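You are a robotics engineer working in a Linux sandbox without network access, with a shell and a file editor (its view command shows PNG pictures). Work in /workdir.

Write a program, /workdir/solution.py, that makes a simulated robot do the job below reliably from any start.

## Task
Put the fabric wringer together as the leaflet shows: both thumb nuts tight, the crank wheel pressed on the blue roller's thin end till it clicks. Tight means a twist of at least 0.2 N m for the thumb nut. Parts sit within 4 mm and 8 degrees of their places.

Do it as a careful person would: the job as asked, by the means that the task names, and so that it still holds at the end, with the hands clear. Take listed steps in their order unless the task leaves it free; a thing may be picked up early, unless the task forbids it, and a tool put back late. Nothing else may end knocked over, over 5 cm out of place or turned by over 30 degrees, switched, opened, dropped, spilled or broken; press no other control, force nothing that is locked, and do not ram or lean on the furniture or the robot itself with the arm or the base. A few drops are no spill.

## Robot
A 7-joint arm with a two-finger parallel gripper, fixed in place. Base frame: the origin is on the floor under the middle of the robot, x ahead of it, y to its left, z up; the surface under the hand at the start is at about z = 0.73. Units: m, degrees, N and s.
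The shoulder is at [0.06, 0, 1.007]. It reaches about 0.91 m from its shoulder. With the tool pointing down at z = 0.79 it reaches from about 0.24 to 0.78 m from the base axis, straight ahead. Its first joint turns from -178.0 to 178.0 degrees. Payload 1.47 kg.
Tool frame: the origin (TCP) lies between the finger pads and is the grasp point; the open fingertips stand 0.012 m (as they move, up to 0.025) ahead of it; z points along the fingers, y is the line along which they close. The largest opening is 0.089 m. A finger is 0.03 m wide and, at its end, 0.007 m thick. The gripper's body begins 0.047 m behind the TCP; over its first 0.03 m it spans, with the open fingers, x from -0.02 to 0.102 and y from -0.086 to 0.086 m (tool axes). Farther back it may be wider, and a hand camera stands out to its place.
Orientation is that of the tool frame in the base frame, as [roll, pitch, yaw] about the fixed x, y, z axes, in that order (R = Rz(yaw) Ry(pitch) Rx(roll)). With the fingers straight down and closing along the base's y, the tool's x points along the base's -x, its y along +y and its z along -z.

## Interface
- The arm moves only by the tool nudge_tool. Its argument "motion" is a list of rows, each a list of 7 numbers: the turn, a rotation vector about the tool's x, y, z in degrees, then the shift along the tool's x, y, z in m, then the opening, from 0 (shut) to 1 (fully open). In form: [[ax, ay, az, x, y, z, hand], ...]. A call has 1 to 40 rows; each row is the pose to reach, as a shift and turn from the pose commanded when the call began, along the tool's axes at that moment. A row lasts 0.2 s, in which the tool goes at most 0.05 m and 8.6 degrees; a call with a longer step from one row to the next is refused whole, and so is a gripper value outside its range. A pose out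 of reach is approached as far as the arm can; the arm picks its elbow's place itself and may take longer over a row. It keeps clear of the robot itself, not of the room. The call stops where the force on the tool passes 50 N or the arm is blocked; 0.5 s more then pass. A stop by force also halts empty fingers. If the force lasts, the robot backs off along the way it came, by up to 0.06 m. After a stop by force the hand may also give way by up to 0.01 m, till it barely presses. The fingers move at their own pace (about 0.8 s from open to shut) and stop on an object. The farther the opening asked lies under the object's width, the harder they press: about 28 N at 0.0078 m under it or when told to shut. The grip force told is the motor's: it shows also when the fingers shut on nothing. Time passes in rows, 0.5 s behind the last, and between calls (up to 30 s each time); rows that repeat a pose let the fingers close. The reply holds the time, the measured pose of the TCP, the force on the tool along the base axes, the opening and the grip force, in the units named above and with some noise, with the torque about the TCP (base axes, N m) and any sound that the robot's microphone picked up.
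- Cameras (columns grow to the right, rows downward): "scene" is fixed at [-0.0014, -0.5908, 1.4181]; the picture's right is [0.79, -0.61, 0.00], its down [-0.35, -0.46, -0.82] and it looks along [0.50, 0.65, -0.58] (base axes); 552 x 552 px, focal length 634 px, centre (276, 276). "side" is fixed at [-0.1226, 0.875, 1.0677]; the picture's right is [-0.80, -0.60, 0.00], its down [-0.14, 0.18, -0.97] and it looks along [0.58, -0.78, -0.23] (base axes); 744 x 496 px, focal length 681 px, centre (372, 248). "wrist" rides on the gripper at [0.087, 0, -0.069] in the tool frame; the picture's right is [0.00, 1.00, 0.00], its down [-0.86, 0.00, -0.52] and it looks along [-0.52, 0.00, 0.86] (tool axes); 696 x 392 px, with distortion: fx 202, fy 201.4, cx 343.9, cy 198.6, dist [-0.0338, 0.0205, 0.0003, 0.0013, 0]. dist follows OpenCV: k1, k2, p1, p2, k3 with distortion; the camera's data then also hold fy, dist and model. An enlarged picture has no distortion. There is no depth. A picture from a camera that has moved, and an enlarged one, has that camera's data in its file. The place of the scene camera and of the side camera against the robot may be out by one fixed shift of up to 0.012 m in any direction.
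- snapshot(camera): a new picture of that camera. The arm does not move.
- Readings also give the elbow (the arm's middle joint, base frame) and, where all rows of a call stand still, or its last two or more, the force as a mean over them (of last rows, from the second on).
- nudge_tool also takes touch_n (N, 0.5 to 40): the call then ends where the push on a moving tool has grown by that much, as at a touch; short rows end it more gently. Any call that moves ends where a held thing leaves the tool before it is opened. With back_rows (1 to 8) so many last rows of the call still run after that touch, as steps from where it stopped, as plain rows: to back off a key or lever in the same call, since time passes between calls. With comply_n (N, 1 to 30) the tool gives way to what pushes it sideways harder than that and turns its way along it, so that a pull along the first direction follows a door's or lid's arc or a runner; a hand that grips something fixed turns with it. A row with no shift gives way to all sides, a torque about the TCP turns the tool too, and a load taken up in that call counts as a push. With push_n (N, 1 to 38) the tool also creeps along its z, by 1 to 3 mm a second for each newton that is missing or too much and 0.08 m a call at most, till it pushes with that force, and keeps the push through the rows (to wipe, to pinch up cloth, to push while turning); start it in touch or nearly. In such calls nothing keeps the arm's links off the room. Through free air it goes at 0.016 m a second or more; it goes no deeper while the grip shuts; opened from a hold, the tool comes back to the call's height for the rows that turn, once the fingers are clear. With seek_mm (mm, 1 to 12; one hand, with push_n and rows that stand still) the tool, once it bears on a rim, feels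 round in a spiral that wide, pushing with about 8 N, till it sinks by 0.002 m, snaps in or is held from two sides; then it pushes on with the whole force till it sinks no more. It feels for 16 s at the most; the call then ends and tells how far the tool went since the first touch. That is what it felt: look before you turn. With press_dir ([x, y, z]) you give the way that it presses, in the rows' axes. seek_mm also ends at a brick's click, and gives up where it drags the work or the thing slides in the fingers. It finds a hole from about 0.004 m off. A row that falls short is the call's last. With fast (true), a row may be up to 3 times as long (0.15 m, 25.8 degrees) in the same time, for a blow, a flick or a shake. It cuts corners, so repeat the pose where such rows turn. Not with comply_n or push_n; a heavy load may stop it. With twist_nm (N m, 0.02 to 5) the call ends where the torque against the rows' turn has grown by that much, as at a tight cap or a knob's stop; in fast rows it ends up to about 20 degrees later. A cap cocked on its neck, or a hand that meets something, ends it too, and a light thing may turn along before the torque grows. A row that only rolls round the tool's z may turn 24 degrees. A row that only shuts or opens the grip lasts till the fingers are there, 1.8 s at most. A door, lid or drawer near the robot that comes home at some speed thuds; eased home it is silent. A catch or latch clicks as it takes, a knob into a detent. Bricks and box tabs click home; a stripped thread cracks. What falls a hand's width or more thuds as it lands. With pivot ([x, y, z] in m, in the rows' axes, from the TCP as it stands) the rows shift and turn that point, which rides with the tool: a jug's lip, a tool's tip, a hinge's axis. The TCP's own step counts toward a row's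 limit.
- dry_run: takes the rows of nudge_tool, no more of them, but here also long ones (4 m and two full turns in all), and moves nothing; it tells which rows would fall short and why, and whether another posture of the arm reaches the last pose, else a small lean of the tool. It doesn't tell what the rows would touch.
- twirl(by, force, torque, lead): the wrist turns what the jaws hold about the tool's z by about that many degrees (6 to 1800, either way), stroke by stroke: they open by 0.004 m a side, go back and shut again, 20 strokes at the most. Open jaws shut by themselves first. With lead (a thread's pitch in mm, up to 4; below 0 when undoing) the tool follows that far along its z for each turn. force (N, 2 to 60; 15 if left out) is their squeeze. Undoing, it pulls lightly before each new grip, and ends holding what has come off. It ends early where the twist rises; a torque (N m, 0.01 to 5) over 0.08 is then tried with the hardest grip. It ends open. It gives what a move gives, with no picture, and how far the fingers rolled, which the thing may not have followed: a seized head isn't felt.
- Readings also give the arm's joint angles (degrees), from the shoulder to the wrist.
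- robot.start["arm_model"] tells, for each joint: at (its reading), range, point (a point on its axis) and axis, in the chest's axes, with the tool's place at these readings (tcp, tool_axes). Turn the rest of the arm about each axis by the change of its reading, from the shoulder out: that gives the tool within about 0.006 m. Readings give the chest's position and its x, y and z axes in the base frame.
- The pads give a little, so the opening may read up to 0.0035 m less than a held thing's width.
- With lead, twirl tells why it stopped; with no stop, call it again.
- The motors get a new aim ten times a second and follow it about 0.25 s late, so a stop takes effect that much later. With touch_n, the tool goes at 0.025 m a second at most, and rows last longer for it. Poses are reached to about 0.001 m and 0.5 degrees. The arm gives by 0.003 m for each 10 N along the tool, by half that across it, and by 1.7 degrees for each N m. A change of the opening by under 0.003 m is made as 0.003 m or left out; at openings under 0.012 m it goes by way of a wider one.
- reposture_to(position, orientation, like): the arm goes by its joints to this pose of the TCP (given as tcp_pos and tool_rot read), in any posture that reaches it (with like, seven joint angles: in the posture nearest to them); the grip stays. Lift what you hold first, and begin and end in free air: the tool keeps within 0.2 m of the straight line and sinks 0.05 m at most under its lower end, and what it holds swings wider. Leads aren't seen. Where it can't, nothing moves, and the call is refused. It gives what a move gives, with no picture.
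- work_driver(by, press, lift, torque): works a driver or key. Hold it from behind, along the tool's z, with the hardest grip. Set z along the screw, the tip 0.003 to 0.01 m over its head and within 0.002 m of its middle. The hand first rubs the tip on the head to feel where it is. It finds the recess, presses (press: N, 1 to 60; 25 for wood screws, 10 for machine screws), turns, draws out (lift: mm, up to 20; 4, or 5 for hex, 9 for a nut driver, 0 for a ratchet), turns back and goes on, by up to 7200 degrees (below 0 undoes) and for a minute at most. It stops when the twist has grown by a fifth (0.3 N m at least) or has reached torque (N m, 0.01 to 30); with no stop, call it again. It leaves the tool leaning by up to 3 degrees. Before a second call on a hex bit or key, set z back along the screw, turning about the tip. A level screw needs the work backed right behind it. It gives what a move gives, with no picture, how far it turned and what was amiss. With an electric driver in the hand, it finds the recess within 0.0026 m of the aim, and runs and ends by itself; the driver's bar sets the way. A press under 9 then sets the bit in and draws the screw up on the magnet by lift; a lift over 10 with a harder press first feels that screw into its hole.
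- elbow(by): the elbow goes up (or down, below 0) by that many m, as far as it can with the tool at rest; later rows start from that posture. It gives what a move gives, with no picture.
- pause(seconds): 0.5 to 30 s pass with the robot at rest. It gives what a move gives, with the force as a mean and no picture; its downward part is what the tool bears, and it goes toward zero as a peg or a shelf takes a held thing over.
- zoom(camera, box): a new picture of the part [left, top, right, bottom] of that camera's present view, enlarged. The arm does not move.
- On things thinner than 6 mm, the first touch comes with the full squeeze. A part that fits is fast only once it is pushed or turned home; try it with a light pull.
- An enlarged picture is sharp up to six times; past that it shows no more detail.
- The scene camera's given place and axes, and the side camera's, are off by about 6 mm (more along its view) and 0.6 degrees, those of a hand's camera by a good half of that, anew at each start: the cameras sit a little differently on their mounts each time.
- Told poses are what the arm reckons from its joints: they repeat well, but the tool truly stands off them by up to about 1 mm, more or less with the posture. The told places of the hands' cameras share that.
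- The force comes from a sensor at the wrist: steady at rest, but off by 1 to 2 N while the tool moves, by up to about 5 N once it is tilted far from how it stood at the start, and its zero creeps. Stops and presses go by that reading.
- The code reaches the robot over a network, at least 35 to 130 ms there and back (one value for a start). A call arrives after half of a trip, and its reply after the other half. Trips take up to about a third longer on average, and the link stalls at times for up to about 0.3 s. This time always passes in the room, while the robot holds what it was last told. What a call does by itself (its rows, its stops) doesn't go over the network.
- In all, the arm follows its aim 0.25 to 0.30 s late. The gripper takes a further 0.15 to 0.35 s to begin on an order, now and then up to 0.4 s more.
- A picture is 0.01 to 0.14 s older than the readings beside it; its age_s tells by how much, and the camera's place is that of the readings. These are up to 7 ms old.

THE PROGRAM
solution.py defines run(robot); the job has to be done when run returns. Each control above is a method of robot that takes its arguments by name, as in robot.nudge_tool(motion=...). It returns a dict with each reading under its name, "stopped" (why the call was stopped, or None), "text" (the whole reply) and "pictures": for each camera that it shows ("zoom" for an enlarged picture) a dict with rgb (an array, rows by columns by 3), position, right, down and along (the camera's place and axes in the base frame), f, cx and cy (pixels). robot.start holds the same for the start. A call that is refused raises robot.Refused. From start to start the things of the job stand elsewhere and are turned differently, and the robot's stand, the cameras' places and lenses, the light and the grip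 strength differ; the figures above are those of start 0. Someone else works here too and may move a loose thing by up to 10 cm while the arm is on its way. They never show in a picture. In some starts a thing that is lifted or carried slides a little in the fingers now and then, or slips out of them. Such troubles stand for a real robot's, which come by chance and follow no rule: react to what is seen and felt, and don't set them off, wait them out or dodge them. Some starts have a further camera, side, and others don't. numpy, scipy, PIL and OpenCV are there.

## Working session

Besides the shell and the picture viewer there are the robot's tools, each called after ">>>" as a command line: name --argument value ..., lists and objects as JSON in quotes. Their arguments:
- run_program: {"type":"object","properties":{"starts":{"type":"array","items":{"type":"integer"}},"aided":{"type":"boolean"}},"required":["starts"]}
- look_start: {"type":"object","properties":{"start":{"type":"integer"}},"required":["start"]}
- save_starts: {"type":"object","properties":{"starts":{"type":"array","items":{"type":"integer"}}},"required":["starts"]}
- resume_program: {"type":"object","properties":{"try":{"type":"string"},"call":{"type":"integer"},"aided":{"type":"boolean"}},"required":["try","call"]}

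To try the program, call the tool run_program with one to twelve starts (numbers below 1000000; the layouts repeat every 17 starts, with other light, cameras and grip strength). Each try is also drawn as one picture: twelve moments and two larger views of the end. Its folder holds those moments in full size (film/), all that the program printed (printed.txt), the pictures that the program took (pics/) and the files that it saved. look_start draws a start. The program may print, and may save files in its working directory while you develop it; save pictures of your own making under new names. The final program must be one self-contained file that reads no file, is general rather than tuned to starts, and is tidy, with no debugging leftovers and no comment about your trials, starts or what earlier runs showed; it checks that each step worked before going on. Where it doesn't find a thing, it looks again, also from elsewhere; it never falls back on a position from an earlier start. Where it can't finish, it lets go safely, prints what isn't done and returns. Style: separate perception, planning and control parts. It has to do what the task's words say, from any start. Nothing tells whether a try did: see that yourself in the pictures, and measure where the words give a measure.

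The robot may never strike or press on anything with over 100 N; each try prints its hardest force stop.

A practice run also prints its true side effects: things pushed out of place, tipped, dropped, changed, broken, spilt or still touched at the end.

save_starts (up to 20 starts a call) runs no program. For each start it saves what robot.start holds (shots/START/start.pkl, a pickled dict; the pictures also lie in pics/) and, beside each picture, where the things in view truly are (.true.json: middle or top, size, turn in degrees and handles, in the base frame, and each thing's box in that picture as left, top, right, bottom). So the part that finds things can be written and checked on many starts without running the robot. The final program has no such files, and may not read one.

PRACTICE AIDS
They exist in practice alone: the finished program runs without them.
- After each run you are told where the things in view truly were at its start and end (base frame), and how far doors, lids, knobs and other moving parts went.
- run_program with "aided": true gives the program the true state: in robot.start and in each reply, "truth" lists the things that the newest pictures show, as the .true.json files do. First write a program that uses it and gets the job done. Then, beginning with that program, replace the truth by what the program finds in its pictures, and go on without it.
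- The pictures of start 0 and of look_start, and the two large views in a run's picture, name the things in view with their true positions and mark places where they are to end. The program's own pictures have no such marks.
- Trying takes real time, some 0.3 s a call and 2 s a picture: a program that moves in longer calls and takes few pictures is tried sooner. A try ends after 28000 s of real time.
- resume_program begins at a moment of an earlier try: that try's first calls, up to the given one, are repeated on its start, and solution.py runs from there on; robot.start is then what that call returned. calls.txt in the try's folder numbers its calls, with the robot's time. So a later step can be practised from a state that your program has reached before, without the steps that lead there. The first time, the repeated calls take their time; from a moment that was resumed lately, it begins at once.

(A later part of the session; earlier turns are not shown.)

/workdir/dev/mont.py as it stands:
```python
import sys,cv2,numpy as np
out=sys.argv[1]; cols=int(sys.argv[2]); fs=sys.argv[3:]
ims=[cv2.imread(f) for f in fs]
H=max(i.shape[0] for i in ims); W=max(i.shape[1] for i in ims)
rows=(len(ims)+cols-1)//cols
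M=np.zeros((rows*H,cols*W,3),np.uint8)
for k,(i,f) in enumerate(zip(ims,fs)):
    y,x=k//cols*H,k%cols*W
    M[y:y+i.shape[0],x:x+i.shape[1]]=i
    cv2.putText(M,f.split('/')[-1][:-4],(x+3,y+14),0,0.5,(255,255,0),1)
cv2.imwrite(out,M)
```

```bash
cd /workdir && cat runs/012_start7/printed.txt | cut -c1-400; ls runs/012_start7/pics; python dev/mont.py dev/m.png 3 $(ls runs/012_start7/pics/*_zoom.png | head -12); cat dev/m_parts.py
```

```text
posture [-53.  -5. -27. 102.  -2.  83. -34.] [-82.  -5.  -0. 102.  -0.  83. -36.]
posture [-28.   1.  22.  95.  -0.  83.  41.] [-5.  1. -0. 95. -0. 83. 41.]
posture [-58. -10. -35. 124.  -6.  64.  -8.] [-95.  -8.  -0. 124.  -0.  64. -13.]
posture [-41. -18. -24. 135.  -8.  61. -34.] [-65. -16.  -1. 135.  -0.  61. -41.]
posture [-85. -51.  16. 157.  13.  74. -32.] [-64. -49.  -1. 157.  -1.  72. -18.]
posture [-80. -24.  22. 140.  10.  63. -46.] [-54. -23.  -1. 140.  -1.  62. -36.]
posture [-81. -58.  26. 157.  23.  79. -19.] [-47. -52.   0. 158.   0.  74.   5.]
posture [-83. -30.  34. 141.  18.  66. -30.] [-44. -25.  -0. 142.  -0.  63. -14.]
posture [-77. -64.  34. 157.  31.  84.   6.] [-34. -52.   2. 159.   2.  73.  38.]
posture [-66. -25.  32. 139.  15.  64. -73.] [-28. -21.  -2. 139.  -1.  62. -59.]
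posture [-50.   6. -29. 110.   3.  64. -34.] [-78.   6.   0. 110.  -0.  64. -32.]
posture [-54.  15. -24. 100.   6.  67. -33.] [-76.  14.   1. 100.  -0.  67. -29.]
posture [-58.  -4. -28. 122.  -2.  61. -39.] [-87.  -3.  -0. 122.  -0.  61. -41.]
30 [[ -37.   -2.    9.  162.   45.  -12. -118.]] [2.10484443] [[ 0.205 -0.107 -0.001]
 [ 0.253 -0.209 -0.052]] every row is in reach
40 [[-32.   4.  -1. 170.  14. -34. -92.]] [1.77680856] [[ 0.155 -0.103 -0.043]
 [ 0.237 -0.192 -0.068]] every row is in reach
50 [[-31.  17.  -3. 172.  10. -58. -87.]] [1.76693161] [[ 0.134 -0.091 -0.085]
 [ 0.222 -0.177 -0.089]] every row is in reach
real 69.5242075920105
................................................................................................................................................................................................................................................................................................................................................................................................................
000_scene.json
000_scene.png
000_side.json
000_side.png
000_wrist.json
000_wrist.png
003_zoom.json
003_zoom.png
004_zoom.json
004_zoom.png
008_zoom.json
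008_zoom.png
011_zoom.json
011_zoom.png
015_zoom.json
015_zoom.png
018_zoom.json
018_zoom.png
022_zoom.json
022_zoom.png
026_zoom.json
026_zoom.png
029_zoom.json
029_zoom.png
033_zoom.json
033_zoom.png
036_zoom.json
036_zoom.png
040_zoom.json
040_zoom.png
043_zoom.json
043_zoom.png
047_zoom.json
047_zoom.png
050_zoom.json
050_zoom.png
054_zoom.json
054_zoom.png
057_zoom.json
057_zoom.png
061_zoom.json
061_zoom.png
064_zoom.json
064_zoom.png
068_zoom.json
068_zoom.png
071_zoom.json
071_zoom.png
075_zoom.json
075_zoom.png
078_zoom.json
078_zoom.png
exec(open('/workdir/dev/meas.py').read())
A=load('/workdir/runs/005_start0/log.pkl'); B=load('/workdir/runs/006_start0/log.pkl')
X0=pickle.load(open('/workdir/dev/x_frame3.pkl','rb'))
ALL=[]
def go(name,views,P0,D,mk,free='xyc',fix=(),step=0.0007,Ls=(14,10,8,5,4,3,2,2),t=1.):
    so=cache(mk,list(D))
    def item(v,p,j): return v,lambda x:(so(x),inverse(v.told@tw(X0,p)@tw(x,f'v{j}'))@P0@tw(x,'P'))
    items=[item(v,p,j) for j,(v,p) in enumerate(views)]
    sig={'P'+k:t for k in free}
    for j,(v,p) in enumerate(views):
        sig.update({f'v{j}x':.3,f'v{j}y':.3} if p=='w' else {f'v{j}x':1,f'v{j}y':1})
    x={**D,**{k:0 for k in sig}}
    print(name); import io,contextlib
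    with contextlib.redirect_stdout(io.StringIO()): x=fit(items,x,sig,Ls=(14,10,6),step=step)
    sig.update({k:1.5 for k in D if k not in fix})
    x=fit(items,x,sig,Ls=Ls[2:],step=step)
    for v,fn in items: ALL.append((v,(lambda fn,x:lambda _:fn(x))(fn,x)))
def H(d,top): return [(d['i']*s,d['o']*s,-d['l'],d['l'],0,d['h']) for s in (-1,1)]+[(-d['i'],d['i'],-d['c'],d['c'],0,top)]
S='S';w='w'
which=sys.argv[1]
if which=='a':
  go('bearing',[(A[18],w),(A[19],w),(A[43],S)],pose([0.298,0.074,0.739],turn(Z,-68)),dict(i=7.5,o=10.5,l=15,h=18,c=7.5,ch=18),lambda d:Solid(H(d,d['ch'])),free='xyzc')
  go('block',[(A[20],w),(A[21],w),(A[43],S)],pose([0.28,0.197,0.739],turn(Z,60)),dict(i=7.5,o=10.5,l=15,h=18,c=7.5,r=4,p=26),lambda d:Solid(H(d,d['h']),[(0,0,d['r'],d['h'],d['p'])]),free='xyzc')
  go('spring',[(A[22],w),(A[23],w),(A[43],S)],pose([0.292,0.11,0.739]),dict(r=7,h=20,ri=4.7),lambda d:Solid([],[(0,0,d['r'],0,d['h'])],rings=[(0,0,d['ri'],d['h'])]),free='xyz')
  go('nut',[(B[0],w),(B[1],w)],pose([0.343,-0.172,0.739]),dict(r=13.8,h=15,ri=3.3,c=7,ch=4),lambda d:Solid([],[(0,0,d['r'],d['ch'],d['h']),(0,0,d['c'],0,d['ch'])],rings=[(0,0,d['ri'],d['h'])]),free='xy')
  go('nut2',[(A[40],S)],pose([0.408,-0.019,0.739]),dict(r=13.8,h=15,ri=3.3,c=7,ch=4),lambda d:Solid([],[(0,0,d['r'],d['ch'],d['h']),(0,0,d['c'],0,d['ch'])],rings=[(0,0,d['ri'],d['h'])]),free='xy')
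  go('wheel',[(B[2],w),(B[3],w),(A[39],S)],pose([0.295,-0.039,0.739],turn(Z,-177)),dict(r=27.7,z0=20,z1=31,hub=14,hx=20,hr=6.3,hz=55),lambda d:Solid([],[(0,0,d['r'],d['z0'],d['z1']),(0,0,d['hub'],0,d['z0']),(d['hx'],0,d['hr'],d['z1']+8,d['hz'])]),free='xyzc')
else:
  go('pan',[(B[4],w),(B[5],w),(A[39],S)],pose([0.438,-0.228,0.739],turn(Z,-90)),dict(l=80,w=28,h=16),lambda d:Solid([(-d['l'],d['l'],-d['w'],d['w'],0,d['h'])]),free='xyzc',step=0.0015)
  go('bar',[(B[9],w),(B[10],w),(B[11],w)],pose([0.389,0.407,0.739],turn(Z,-90)),dict(l=121,w=28,h=12,hx=105,hy=17.5,r=3.8),lambda d:Solid([(-d['l'],d['l'],-d['w'],d['w'],0,d['h'])],rings=[(s*d['hx'],s*d['hy'],d['r'],d['h']) for s in (-1,1)]),free='xyzc',fix=('l',),step=0.001)
  LY=turn(X,90)
  go('rod',[(B[6],w),(B[7],w),(B[8],w)],pose([0.523,-0.198,0.757],LY),dict(r=6,c=9,a=114,b=121),lambda d:Solid([],[(0,0,d['r'],-d['a'],d['a'])]+[(0,0,d['c'],s*d['a'],s*d['b']) for s in (-1,1)]),free='xyzb',step=0.001)
  def roller(d,thin):
    return Solid([],[(0,0,d['R'],-d['l'],d['l']),(0,0,d['j'],-d['e'],d['e'])]+[(0,0,d['c'],s*d['c0'],s*d['c1']) for s in (-1,1)]+([(0,0,d['t'],d['e'],d['te'])] if thin else []))
  go('blue',[(B[12],w),(B[13],w),(B[15],w),(A[34],w),(A[37],S)],pose([0.489,0.407,0.764],LY),dict(R=18,l=78,j=7,e=119,c=11,c0=88,c1=92,t=5,te=139),lambda d:roller(d,1),free='xyzb',step=0.001)
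  go('white',[(B[12],w),(B[14],w),(B[16],w)],pose([0.561,0.407,0.764],LY),dict(R=18,l=78,j=7,e=119,c=11,c0=88,c1=92),lambda d:roller(d,0),free='xyzb',step=0.001)
import copy
draw([(copy.copy(v),f) for v,f in ALL],None,'/workdir/dev/m.png',step=0.001)
```

View /workdir/dev/m.png

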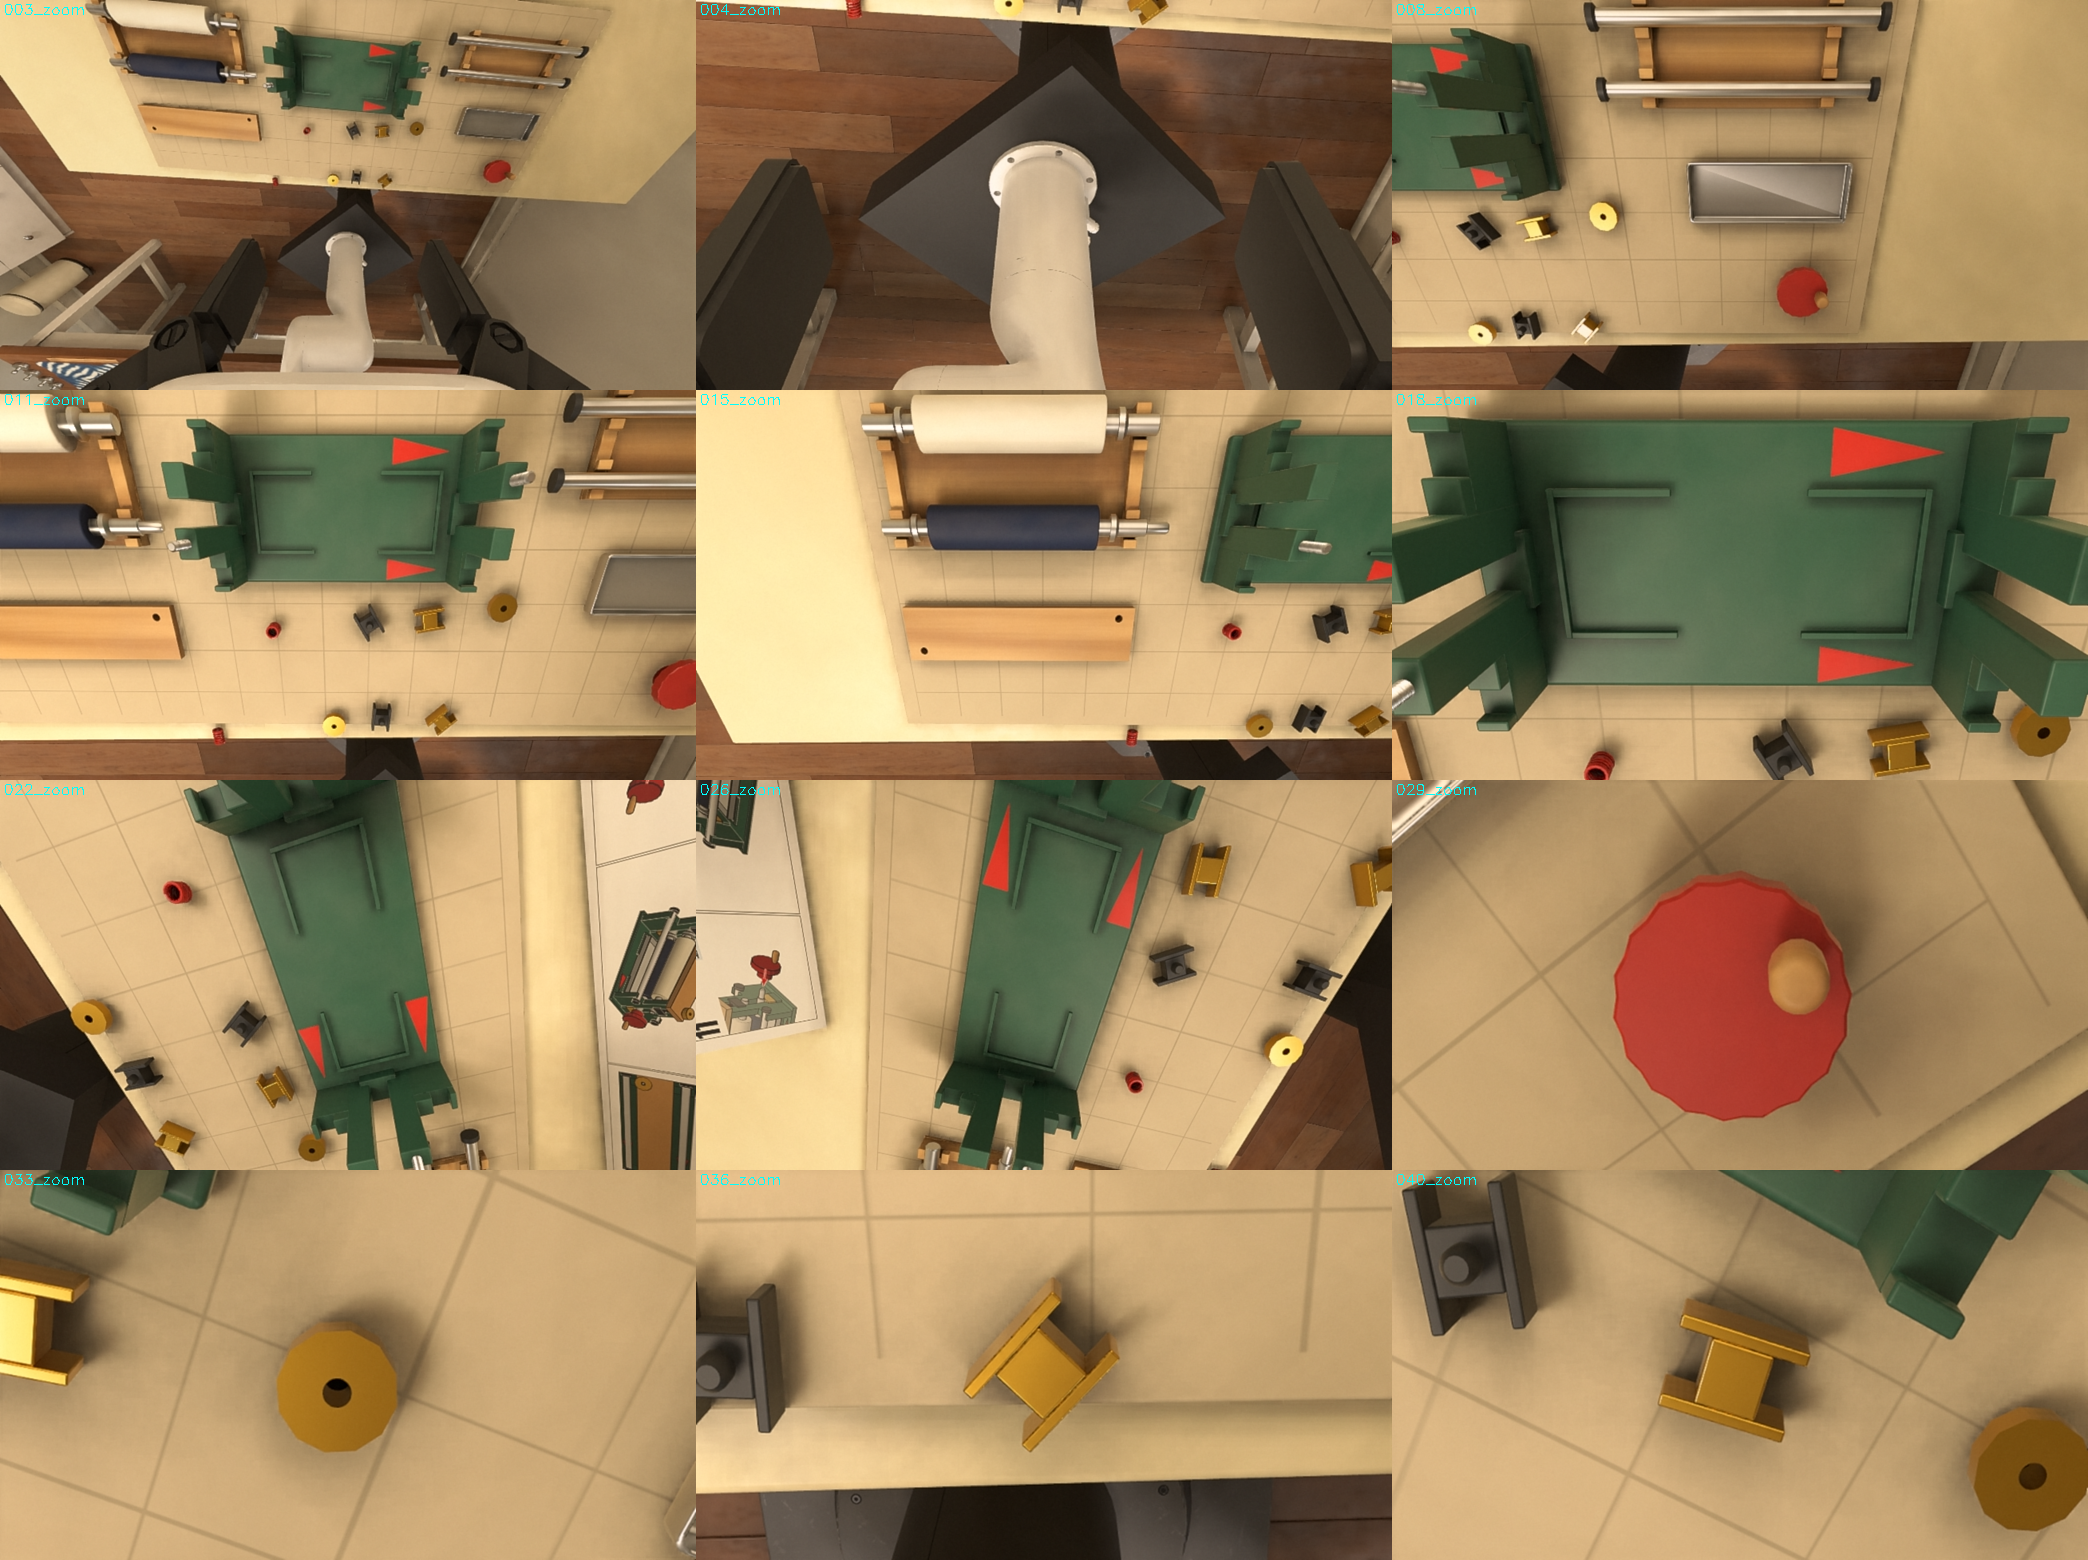

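>>> run_program --starts '[0,1,2,3,4,5,6,8]' --aided true

```text
start 0: the program ran to its end; ended at 84 s after 76 calls; force stops 0; side effects: none; picture: runs/013_start0/film.png
truly, at the start (base frame, m): wringer frame middle [0.499, 0.102, 0.819], turned -90.0 degrees; drip pan middle [0.438, -0.228, 0.747], turned -90.0 degrees; blue drive roller middle [0.489, 0.397, 0.764], turned 180.0 degrees; white roller middle [0.561, 0.407, 0.764], turned 180.0 degrees; top bar middle [0.389, 0.407, 0.745], turned -90.0 degrees; brass bearing middle [0.404, 0.214, 0.748], turned -45.0 degrees; pressure block middle [0.28, 0.197, 0.752], turned 60.0 degrees; red spring middle [0.292, 0.11, 0.749], turned -168.0 degrees; guide rod middle [0.523, -0.198, 0.757], turned 0.0 degrees; brass bearing middle [0.298, 0.074, 0.748], turned -68.0 degrees; pressure block middle [0.393, 0.116, 0.752], turned -91.0 degrees; red spring middle [0.482, -0.05, 0.749], turned -165.0 degrees; guide rod middle [0.571, -0.198, 0.757], turned 0.0 degrees; thumb nut middle [0.408, -0.019, 0.746], turned -84.0 degrees; thumb nut middle [0.343, -0.172, 0.746], turned -90.0 degrees; crank wheel middle [0.295, -0.039, 0.767], turned -177.0 degrees
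truly, at the end (base frame, m): wringer frame middle [0.499, 0.102, 0.819], turned -90.0 degrees; drip pan middle [0.438, -0.228, 0.747], turned -90.0 degrees; blue drive roller middle [0.489, 0.397, 0.764], turned 180.0 degrees; white roller middle [0.561, 0.407, 0.764], turned 180.0 degrees; top bar middle [0.389, 0.407, 0.745], turned -90.0 degrees; brass bearing middle [0.404, 0.214, 0.748], turned -45.0 degrees; pressure block middle [0.28, 0.197, 0.752], turned 60.0 degrees; red spring middle [0.292, 0.11, 0.749], turned -168.0 degrees; guide rod middle [0.523, -0.198, 0.757], turned 0.0 degrees; brass bearing middle [0.298, 0.074, 0.748], turned -68.0 degrees; pressure block middle [0.393, 0.116, 0.752], turned -91.0 degrees; red spring middle [0.482, -0.05, 0.749], turned -165.0 degrees; guide rod middle [0.571, -0.198, 0.757], turned 0.0 degrees; thumb nut middle [0.408, -0.019, 0.746], turned -84.0 degrees; thumb nut middle [0.343, -0.172, 0.746], turned -90.0 degrees; crank wheel middle [0.295, -0.039, 0.767], turned -177.0 degrees
..........................................................................................................................................................................................................................................................................................................................................................................................................................................................................................................................................................................................................................................................................................................................................................................................................................................................................................................................................................................................................................................................................................................................................................................................................................................................................................................................................................................................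.........................................................................................................................................................................................................................................................................................................................................................................................................................................................................................................................................................................................................................................................................................................................................................................................................................................................................................................................................................................................................................................................................................................................................................................................................

start 1: the program ran to its end; ended at 84 s after 73 calls; force stops 0; side effects: none; picture: runs/013_start1/film.png
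truly, at the start (base frame, m): wringer frame middle [0.437, 0.465, 0.819], turned -45.0 degrees; drip pan middle [0.628, 0.189, 0.747], turned -45.0 degrees; blue drive roller middle [0.221, 0.667, 0.764], turned -135.0 degrees; white roller middle [0.265, 0.725, 0.764], turned -135.0 degrees; top bar middle [0.144, 0.603, 0.745], turned -45.0 degrees; brass bearing middle [0.351, 0.33, 0.748], turned -163.0 degrees; pressure block middle [0.261, 0.483, 0.752], turned -38.0 degrees; red spring middle [0.342, 0.419, 0.749], turned 141.0 degrees; guide rod middle [0.667, 0.271, 0.757], turned 45.0 degrees; brass bearing middle [0.264, 0.346, 0.748], turned 5.0 degrees; pressure block middle [0.45, 0.301, 0.752], turned -148.0 degrees; red spring middle [0.391, 0.375, 0.749], turned 88.0 degrees; guide rod middle [0.701, 0.305, 0.757], turned 45.0 degrees; thumb nut middle [0.343, 0.252, 0.746], turned -48.0 degrees; thumb nut middle [0.421, 0.247, 0.746], turned 165.0 degrees; crank wheel middle [0.585, 0.091, 0.767], turned -45.0 degrees
truly, at the end (base frame, m): wringer frame middle [0.437, 0.465, 0.819], turned -45.0 degrees; drip pan middle [0.628, 0.189, 0.747], turned -45.0 degrees; blue drive roller middle [0.221, 0.667, 0.764], turned -135.0 degrees; white roller middle [0.265, 0.725, 0.764], turned -135.0 degrees; top bar middle [0.144, 0.603, 0.745], turned -45.0 degrees; brass bearing middle [0.351, 0.33, 0.748], turned -163.0 degrees; pressure block middle [0.261, 0.483, 0.752], turned -38.0 degrees; red spring middle [0.342, 0.419, 0.749], turned 141.0 degrees; guide rod middle [0.667, 0.271, 0.757], turned 45.0 degrees; brass bearing middle [0.264, 0.346, 0.748], turned 5.0 degrees; pressure block middle [0.45, 0.301, 0.752], turned -148.0 degrees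; red spring middle [0.391, 0.375, 0.749], turned 88.0 degrees; guide rod middle [0.701, 0.305, 0.757], turned 45.0 degrees; thumb nut middle [0.343, 0.252, 0.746], turned -48.0 degrees; thumb nut middle [0.421, 0.247, 0.746], turned 165.0 degrees; crank wheel middle [0.585, 0.091, 0.767], turned -45.0 degrees
........................................................................................................................................................................................................................................................................................................................................................................................................................................................................................................................................................................................................................................................................................................................................................................................................................................................................................................................................................................................................................................................................................................................................................................................................................................................................................................................................................................................................................................................................................................................................................................................................................................................................................................................................................................................................................................................................................................................................................................................................................................................................................................................................................................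...........................................................................................................................................................................................................................................................................................................................................................................................................................

start 2: the program ran to its end; ended at 88 s after 76 calls; force stops 0; side effects: none; picture: runs/013_start2/film.png
truly, at the start (base frame, m): wringer frame middle [0.61, 0.076, 0.819], turned -179.0 degrees; drip pan middle [0.587, -0.34, 0.747], turned -91.0 degrees; blue drive roller middle [0.645, 0.284, 0.764], turned 179.0 degrees; white roller middle [0.717, 0.293, 0.764], turned 179.0 degrees; top bar middle [0.545, 0.296, 0.745], turned -91.0 degrees; brass bearing middle [0.45, 0.059, 0.748], turned 42.0 degrees; pressure block middle [0.451, 0.14, 0.752], turned -154.0 degrees; red spring middle [0.576, -0.177, 0.749], turned 109.0 degrees; guide rod middle [0.673, -0.311, 0.757], turned -1.0 degrees; brass bearing middle [0.56, -0.038, 0.748], turned -5.0 degrees; pressure block middle [0.642, -0.103, 0.752], turned 96.0 degrees; red spring middle [0.405, -0.127, 0.74], turned 167.0 degrees; guide rod middle [0.721, -0.312, 0.757], turned -1.0 degrees; thumb nut middle [0.54, -0.09, 0.746], turned 111.0 degrees; thumb nut middle [0.429, 0.002, 0.746], turned -61.0 degrees; crank wheel middle [0.487, -0.379, 0.767], turned -91.0 degrees
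truly, at the end (base frame, m): wringer frame middle [0.61, 0.076, 0.819], turned -179.0 degrees; drip pan middle [0.587, -0.34, 0.747], turned -91.0 degrees; blue drive roller middle [0.645, 0.284, 0.764], turned 179.0 degrees; white roller middle [0.717, 0.293, 0.764], turned 179.0 degrees; top bar middle [0.545, 0.296, 0.745], turned -91.0 degrees; brass bearing middle [0.45, 0.059, 0.748], turned 42.0 degrees; pressure block middle [0.451, 0.14, 0.752], turned -154.0 degrees; red spring middle [0.576, -0.177, 0.749], turned 109.0 degrees; guide rod middle [0.673, -0.311, 0.757], turned -1.0 degrees; brass bearing middle [0.56, -0.038, 0.748], turned -5.0 degrees; pressure block middle [0.642, -0.103, 0.752], turned 96.0 degrees; red spring middle [0.405, -0.127, 0.74], turned 167.0 degrees; guide rod middle [0.721, -0.312, 0.757], turned -1.0 degrees; thumb nut middle [0.54, -0.09, 0.746], turned 111.0 degrees; thumb nut middle [0.429, 0.002, 0.746], turned -61.0 degrees; crank wheel middle [0.487, -0.379, 0.767], turned -91.0 degrees
..............................................................................................................................................................................................................................................................................................................................................................................................................................................................................................................................................................................................................................................................................................................................................................................................................................................................................................................................................................................................................................................................................................................................................................................................................................................................................................................................................................................................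.....................................................................................................................................................................................................................................................................................................................................................................................................................................................................................................................................................................................................................................................................................................................................................................................................................................................................................................................................................................................................................................................................................................................................................................................................

start 3: the program ran to its end; ended at 82 s after 73 calls; force stops 0; side effects: none; picture: runs/013_start3/film.png
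truly, at the start (base frame, m): wringer frame middle [0.437, 0.465, 0.819], turned -45.0 degrees; drip pan middle [0.628, 0.189, 0.747], turned -45.0 degrees; blue drive roller middle [0.221, 0.667, 0.764], turned -135.0 degrees; white roller middle [0.265, 0.725, 0.764], turned -135.0 degrees; top bar middle [0.144, 0.603, 0.745], turned -45.0 degrees; brass bearing middle [0.322, 0.276, 0.748], turned 129.0 degrees; pressure block middle [0.39, 0.204, 0.752], turned 25.0 degrees; red spring middle [0.243, 0.424, 0.749], turned -4.0 degrees; guide rod middle [0.667, 0.271, 0.757], turned 45.0 degrees; brass bearing middle [0.277, 0.338, 0.748], turned 147.0 degrees; pressure block middle [0.32, 0.364, 0.752], turned -51.0 degrees; red spring middle [0.442, 0.315, 0.749], turned -128.0 degrees; guide rod middle [0.701, 0.305, 0.757], turned 45.0 degrees; thumb nut middle [0.535, 0.325, 0.746], turned -50.0 degrees; thumb nut middle [0.521, 0.162, 0.746], turned -45.0 degrees; crank wheel middle [0.585, 0.091, 0.767], turned -45.0 degrees
truly, at the end (base frame, m): wringer frame middle [0.437, 0.465, 0.819], turned -45.0 degrees; drip pan middle [0.628, 0.189, 0.747], turned -45.0 degrees; blue drive roller middle [0.221, 0.667, 0.764], turned -135.0 degrees; white roller middle [0.265, 0.725, 0.764], turned -135.0 degrees; top bar middle [0.144, 0.603, 0.745], turned -45.0 degrees; brass bearing middle [0.322, 0.276, 0.748], turned 129.0 degrees; pressure block middle [0.39, 0.204, 0.752], turned 25.0 degrees; red spring middle [0.243, 0.424, 0.749], turned -4.0 degrees; guide rod middle [0.667, 0.271, 0.757], turned 45.0 degrees; brass bearing middle [0.277, 0.338, 0.748], turned 147.0 degrees; pressure block middle [0.32, 0.364, 0.752], turned -51.0 degrees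; red spring middle [0.442, 0.315, 0.749], turned -128.0 degrees; guide rod middle [0.701, 0.305, 0.757], turned 45.0 degrees; thumb nut middle [0.535, 0.325, 0.746], turned -50.0 degrees; thumb nut middle [0.521, 0.162, 0.746], turned -45.0 degrees; crank wheel middle [0.585, 0.091, 0.767], turned -45.0 degrees
......................................................................................................................................................................................................................................................................................................................................................................................................................................................................................................................................................................................................................................................................................................................................................................................................................................................................................................................................................................................................................................................................................................................................................................................................................................................................................................................................................................................................................................................................................................................................................................................................................................................................................................................................................................................................................................................................................................................................................................................................................................................................................................................................................................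.............................................................................................................................................................................................................................................................................................................................................................................................................................

start 4: the program ran to its end; ended at 83 s after 76 calls; force stops 0; side effects: none; picture: runs/013_start4/film.png
truly, at the start (base frame, m): wringer frame middle [0.485, 0.43, 0.819], turned -46.0 degrees; drip pan middle [0.67, 0.151, 0.747], turned -46.0 degrees; blue drive roller middle [0.273, 0.636, 0.764], turned -136.0 degrees; white roller middle [0.318, 0.693, 0.764], turned -136.0 degrees; top bar middle [0.194, 0.574, 0.745], turned -46.0 degrees; brass bearing middle [0.409, 0.375, 0.748], turned -96.0 degrees; pressure block middle [0.413, 0.183, 0.752], turned 32.0 degrees; red spring middle [0.271, 0.358, 0.749], turned 29.0 degrees; guide rod middle [0.711, 0.232, 0.757], turned 44.0 degrees; brass bearing middle [0.262, 0.426, 0.748], turned 163.0 degrees; pressure block middle [0.421, 0.323, 0.752], turned -38.0 degrees; red spring middle [0.375, 0.256, 0.749], turned 40.0 degrees; guide rod middle [0.745, 0.265, 0.757], turned 44.0 degrees; thumb nut middle [0.449, 0.211, 0.746], turned 82.0 degrees; thumb nut middle [0.464, 0.28, 0.746], turned -124.0 degrees; crank wheel middle [0.626, 0.053, 0.767], turned -46.0 degrees
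truly, at the end (base frame, m): wringer frame middle [0.485, 0.43, 0.819], turned -46.0 degrees; drip pan middle [0.67, 0.151, 0.747], turned -46.0 degrees; blue drive roller middle [0.273, 0.636, 0.764], turned -136.0 degrees; white roller middle [0.318, 0.693, 0.764], turned -136.0 degrees; top bar middle [0.194, 0.574, 0.745], turned -46.0 degrees; brass bearing middle [0.409, 0.375, 0.748], turned -96.0 degrees; pressure block middle [0.413, 0.183, 0.752], turned 32.0 degrees; red spring middle [0.271, 0.358, 0.749], turned 29.0 degrees; guide rod middle [0.711, 0.232, 0.757], turned 44.0 degrees; brass bearing middle [0.262, 0.426, 0.748], turned 163.0 degrees; pressure block middle [0.421, 0.323, 0.752], turned -38.0 degrees; red spring middle [0.375, 0.256, 0.749], turned 40.0 degrees; guide rod middle [0.745, 0.265, 0.757], turned 44.0 degrees; thumb nut middle [0.449, 0.211, 0.746], turned 82.0 degrees; thumb nut middle [0.464, 0.28, 0.746], turned -124.0 degrees; crank wheel middle [0.626, 0.053, 0.767], turned -46.0 degrees
..................................................................................................................................................................................................................................................................................................................................................................................................................................................................................................................................................................................................................................................................................................................................................................................................................................................................................................................................................................................................................................................................................................................................................................................................................................................................................................................................................................................................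.................................................................................................................................................................................................................................................................................................................................................................................................................................................................................................................................................................................................................................................................................................................................................................................................................................................................................................................................................................................................................................................................................................................................................................................................

start 5: the program ran to its end; ended at 94 s after 76 calls; force stops 0; side effects: none; picture: runs/013_start5/film.png
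truly, at the start (base frame, m): wringer frame middle [0.488, -0.03, 0.819], turned -90.0 degrees; drip pan middle [0.428, -0.36, 0.747], turned -90.0 degrees; blue drive roller middle [0.478, 0.265, 0.764], turned -180.0 degrees; white roller middle [0.55, 0.275, 0.764], turned -180.0 degrees; top bar middle [0.378, 0.275, 0.745], turned -90.0 degrees; brass bearing middle [0.278, 0.068, 0.748], turned 123.0 degrees; pressure block middle [0.273, -0.161, 0.752], turned -105.0 degrees; red spring middle [0.281, 0.0, 0.749], turned 75.0 degrees; guide rod middle [0.513, -0.33, 0.757], turned 0.0 degrees; brass bearing middle [0.336, 0.041, 0.748], turned 101.0 degrees; pressure block middle [0.383, 0.062, 0.752], turned 172.0 degrees; red spring middle [0.366, 0.105, 0.749], turned 17.0 degrees; guide rod middle [0.561, -0.33, 0.757], turned 0.0 degrees; thumb nut middle [0.267, -0.081, 0.746], turned -122.0 degrees; thumb nut middle [0.373, -0.132, 0.746], turned 55.0 degrees; crank wheel middle [0.328, -0.4, 0.767], turned -90.0 degrees
truly, at the end (base frame, m): wringer frame middle [0.488, -0.03, 0.819], turned -90.0 degrees; drip pan middle [0.428, -0.36, 0.747], turned -90.0 degrees; blue drive roller middle [0.478, 0.265, 0.764], turned -180.0 degrees; white roller middle [0.55, 0.275, 0.764], turned -180.0 degrees; top bar middle [0.378, 0.275, 0.745], turned -90.0 degrees; brass bearing middle [0.278, 0.068, 0.748], turned 123.0 degrees; pressure block middle [0.273, -0.161, 0.752], turned -105.0 degrees; red spring middle [0.281, 0.0, 0.749], turned 75.0 degrees; guide rod middle [0.513, -0.33, 0.757], turned 0.0 degrees; brass bearing middle [0.336, 0.041, 0.748], turned 101.0 degrees; pressure block middle [0.383, 0.062, 0.752], turned 172.0 degrees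; red spring middle [0.366, 0.105, 0.749], turned 17.0 degrees; guide rod middle [0.561, -0.33, 0.757], turned 0.0 degrees; thumb nut middle [0.267, -0.081, 0.746], turned -122.0 degrees; thumb nut middle [0.373, -0.132, 0.746], turned 55.0 degrees; crank wheel middle [0.328, -0.4, 0.767], turned -90.0 degrees
........................................................................................................................................................................................................................................................................................................................................................................................................................................................................................................................................................................................................................................................................................................................................................................................................................................................................................................................................................................................................................................................................................................................................................................................................................................................................................................................................................................................................................................................................................................................................................................................................................................................................................................................................................................................................................................................................................................................................................................................................................................................................................................................................................................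...........................................................................................................................................................................................................................................................................................................................................................................................................................

start 6: the program ran to its end; ended at 84 s after 76 calls; force stops 0; side effects: none; picture: runs/013_start6/film.png
truly, at the start (base frame, m): wringer frame middle [0.543, -0.154, 0.819], turned -89.0 degrees; drip pan middle [0.486, -0.484, 0.747], turned -89.0 degrees; blue drive roller middle [0.53, 0.141, 0.764], turned -179.0 degrees; white roller middle [0.602, 0.152, 0.764], turned -179.0 degrees; top bar middle [0.43, 0.15, 0.745], turned -89.0 degrees; brass bearing middle [0.427, -0.19, 0.748], turned 89.0 degrees; pressure block middle [0.439, -0.126, 0.752], turned 39.0 degrees; red spring middle [0.393, -0.067, 0.749], turned -129.0 degrees; guide rod middle [0.571, -0.453, 0.757], turned 1.0 degrees; brass bearing middle [0.332, -0.007, 0.748], turned -7.0 degrees; pressure block middle [0.427, -0.289, 0.752], turned 140.0 degrees; red spring middle [0.352, -0.283, 0.749], turned 28.0 degrees; guide rod middle [0.619, -0.453, 0.757], turned 1.0 degrees; thumb nut middle [0.323, -0.206, 0.746], turned 52.0 degrees; thumb nut middle [0.416, -0.239, 0.746], turned 6.0 degrees; crank wheel middle [0.386, -0.525, 0.767], turned -89.0 degrees
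truly, at the end (base frame, m): wringer frame middle [0.543, -0.154, 0.819], turned -89.0 degrees; drip pan middle [0.486, -0.484, 0.747], turned -89.0 degrees; blue drive roller middle [0.53, 0.141, 0.764], turned -179.0 degrees; white roller middle [0.602, 0.152, 0.764], turned -179.0 degrees; top bar middle [0.43, 0.15, 0.745], turned -89.0 degrees; brass bearing middle [0.427, -0.19, 0.748], turned 89.0 degrees; pressure block middle [0.439, -0.126, 0.752], turned 39.0 degrees; red spring middle [0.393, -0.067, 0.749], turned -129.0 degrees; guide rod middle [0.571, -0.453, 0.757], turned 1.0 degrees; brass bearing middle [0.332, -0.007, 0.748], turned -7.0 degrees; pressure block middle [0.427, -0.289, 0.752], turned 140.0 degrees; red spring middle [0.352, -0.283, 0.749], turned 28.0 degrees; guide rod middle [0.619, -0.453, 0.757], turned 1.0 degrees; thumb nut middle [0.323, -0.206, 0.746], turned 52.0 degrees; thumb nut middle [0.416, -0.239, 0.746], turned 6.0 degrees; crank wheel middle [0.386, -0.525, 0.767], turned -89.0 degrees
...........................................................................................................................................................................................................................................................................................................................................................................................................................................................................................................................................................................................................................................................................................................................................................................................................................................................................................................................................................................................................................................................................................................................................................................................................................................................................................................................................................................................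........................................................................................................................................................................................................................................................................................................................................................................................................................................................................................................................................................................................................................................................................................................................................................................................................................................................................................................................................................................................................................................................................................................................................................................................................

start 8: the program ran to its end; ended at 82 s after 73 calls; force stops 0; side effects: none; picture: runs/013_start8/film.png
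truly, at the start (base frame, m): wringer frame middle [0.421, 0.482, 0.819], turned -41.0 degrees; drip pan middle [0.628, 0.189, 0.747], turned -45.0 degrees; blue drive roller middle [0.221, 0.667, 0.764], turned -135.0 degrees; white roller middle [0.265, 0.725, 0.764], turned -135.0 degrees; top bar middle [0.144, 0.603, 0.745], turned -45.0 degrees; brass bearing middle [0.327, 0.286, 0.748], turned -39.0 degrees; pressure block middle [0.224, 0.387, 0.752], turned -175.0 degrees; red spring middle [0.445, 0.274, 0.749], turned -83.0 degrees; guide rod middle [0.667, 0.271, 0.757], turned 45.0 degrees; brass bearing middle [0.279, 0.425, 0.748], turned -78.0 degrees; pressure block middle [0.288, 0.325, 0.752], turned 17.0 degrees; red spring middle [0.327, 0.407, 0.749], turned -102.0 degrees; guide rod middle [0.701, 0.305, 0.757], turned 45.0 degrees; thumb nut middle [0.371, 0.257, 0.746], turned -5.0 degrees; thumb nut middle [0.492, 0.303, 0.746], turned -126.0 degrees; crank wheel middle [0.585, 0.091, 0.767], turned -45.0 degrees
truly, at the end (base frame, m): wringer frame middle [0.421, 0.482, 0.819], turned -41.0 degrees; drip pan middle [0.628, 0.189, 0.747], turned -45.0 degrees; blue drive roller middle [0.221, 0.667, 0.764], turned -135.0 degrees; white roller middle [0.265, 0.725, 0.764], turned -135.0 degrees; top bar middle [0.144, 0.603, 0.745], turned -45.0 degrees; brass bearing middle [0.327, 0.286, 0.748], turned -39.0 degrees; pressure block middle [0.224, 0.387, 0.752], turned -175.0 degrees; red spring middle [0.445, 0.274, 0.749], turned -83.0 degrees; guide rod middle [0.667, 0.271, 0.757], turned 45.0 degrees; brass bearing middle [0.279, 0.425, 0.748], turned -78.0 degrees; pressure block middle [0.288, 0.325, 0.752], turned 17.0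 degrees; red spring middle [0.327, 0.407, 0.749], turned -102.0 degrees; guide rod middle [0.701, 0.305, 0.757], turned 45.0 degrees; thumb nut middle [0.371, 0.257, 0.746], turned -5.0 degrees; thumb nut middle [0.492, 0.303, 0.746], turned -126.0 degrees; crank wheel middle [0.585, 0.091, 0.767], turned -45.0 degrees
..............................................................................................................................................................................................................................................................................................................................................................................................................................................................................................................................................................................................................................................................................................................................................................................................................................................................................................................................................................................................................................................................................................................................................................................................................................................................................................................................................................................................................................................................................................................................................................................................................................................................................................................................................................................................................................................................................................................................................................................................................................................................................................................................................................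.....................................................................................................................................................................................................................................................................................................................................................................................................................................
```

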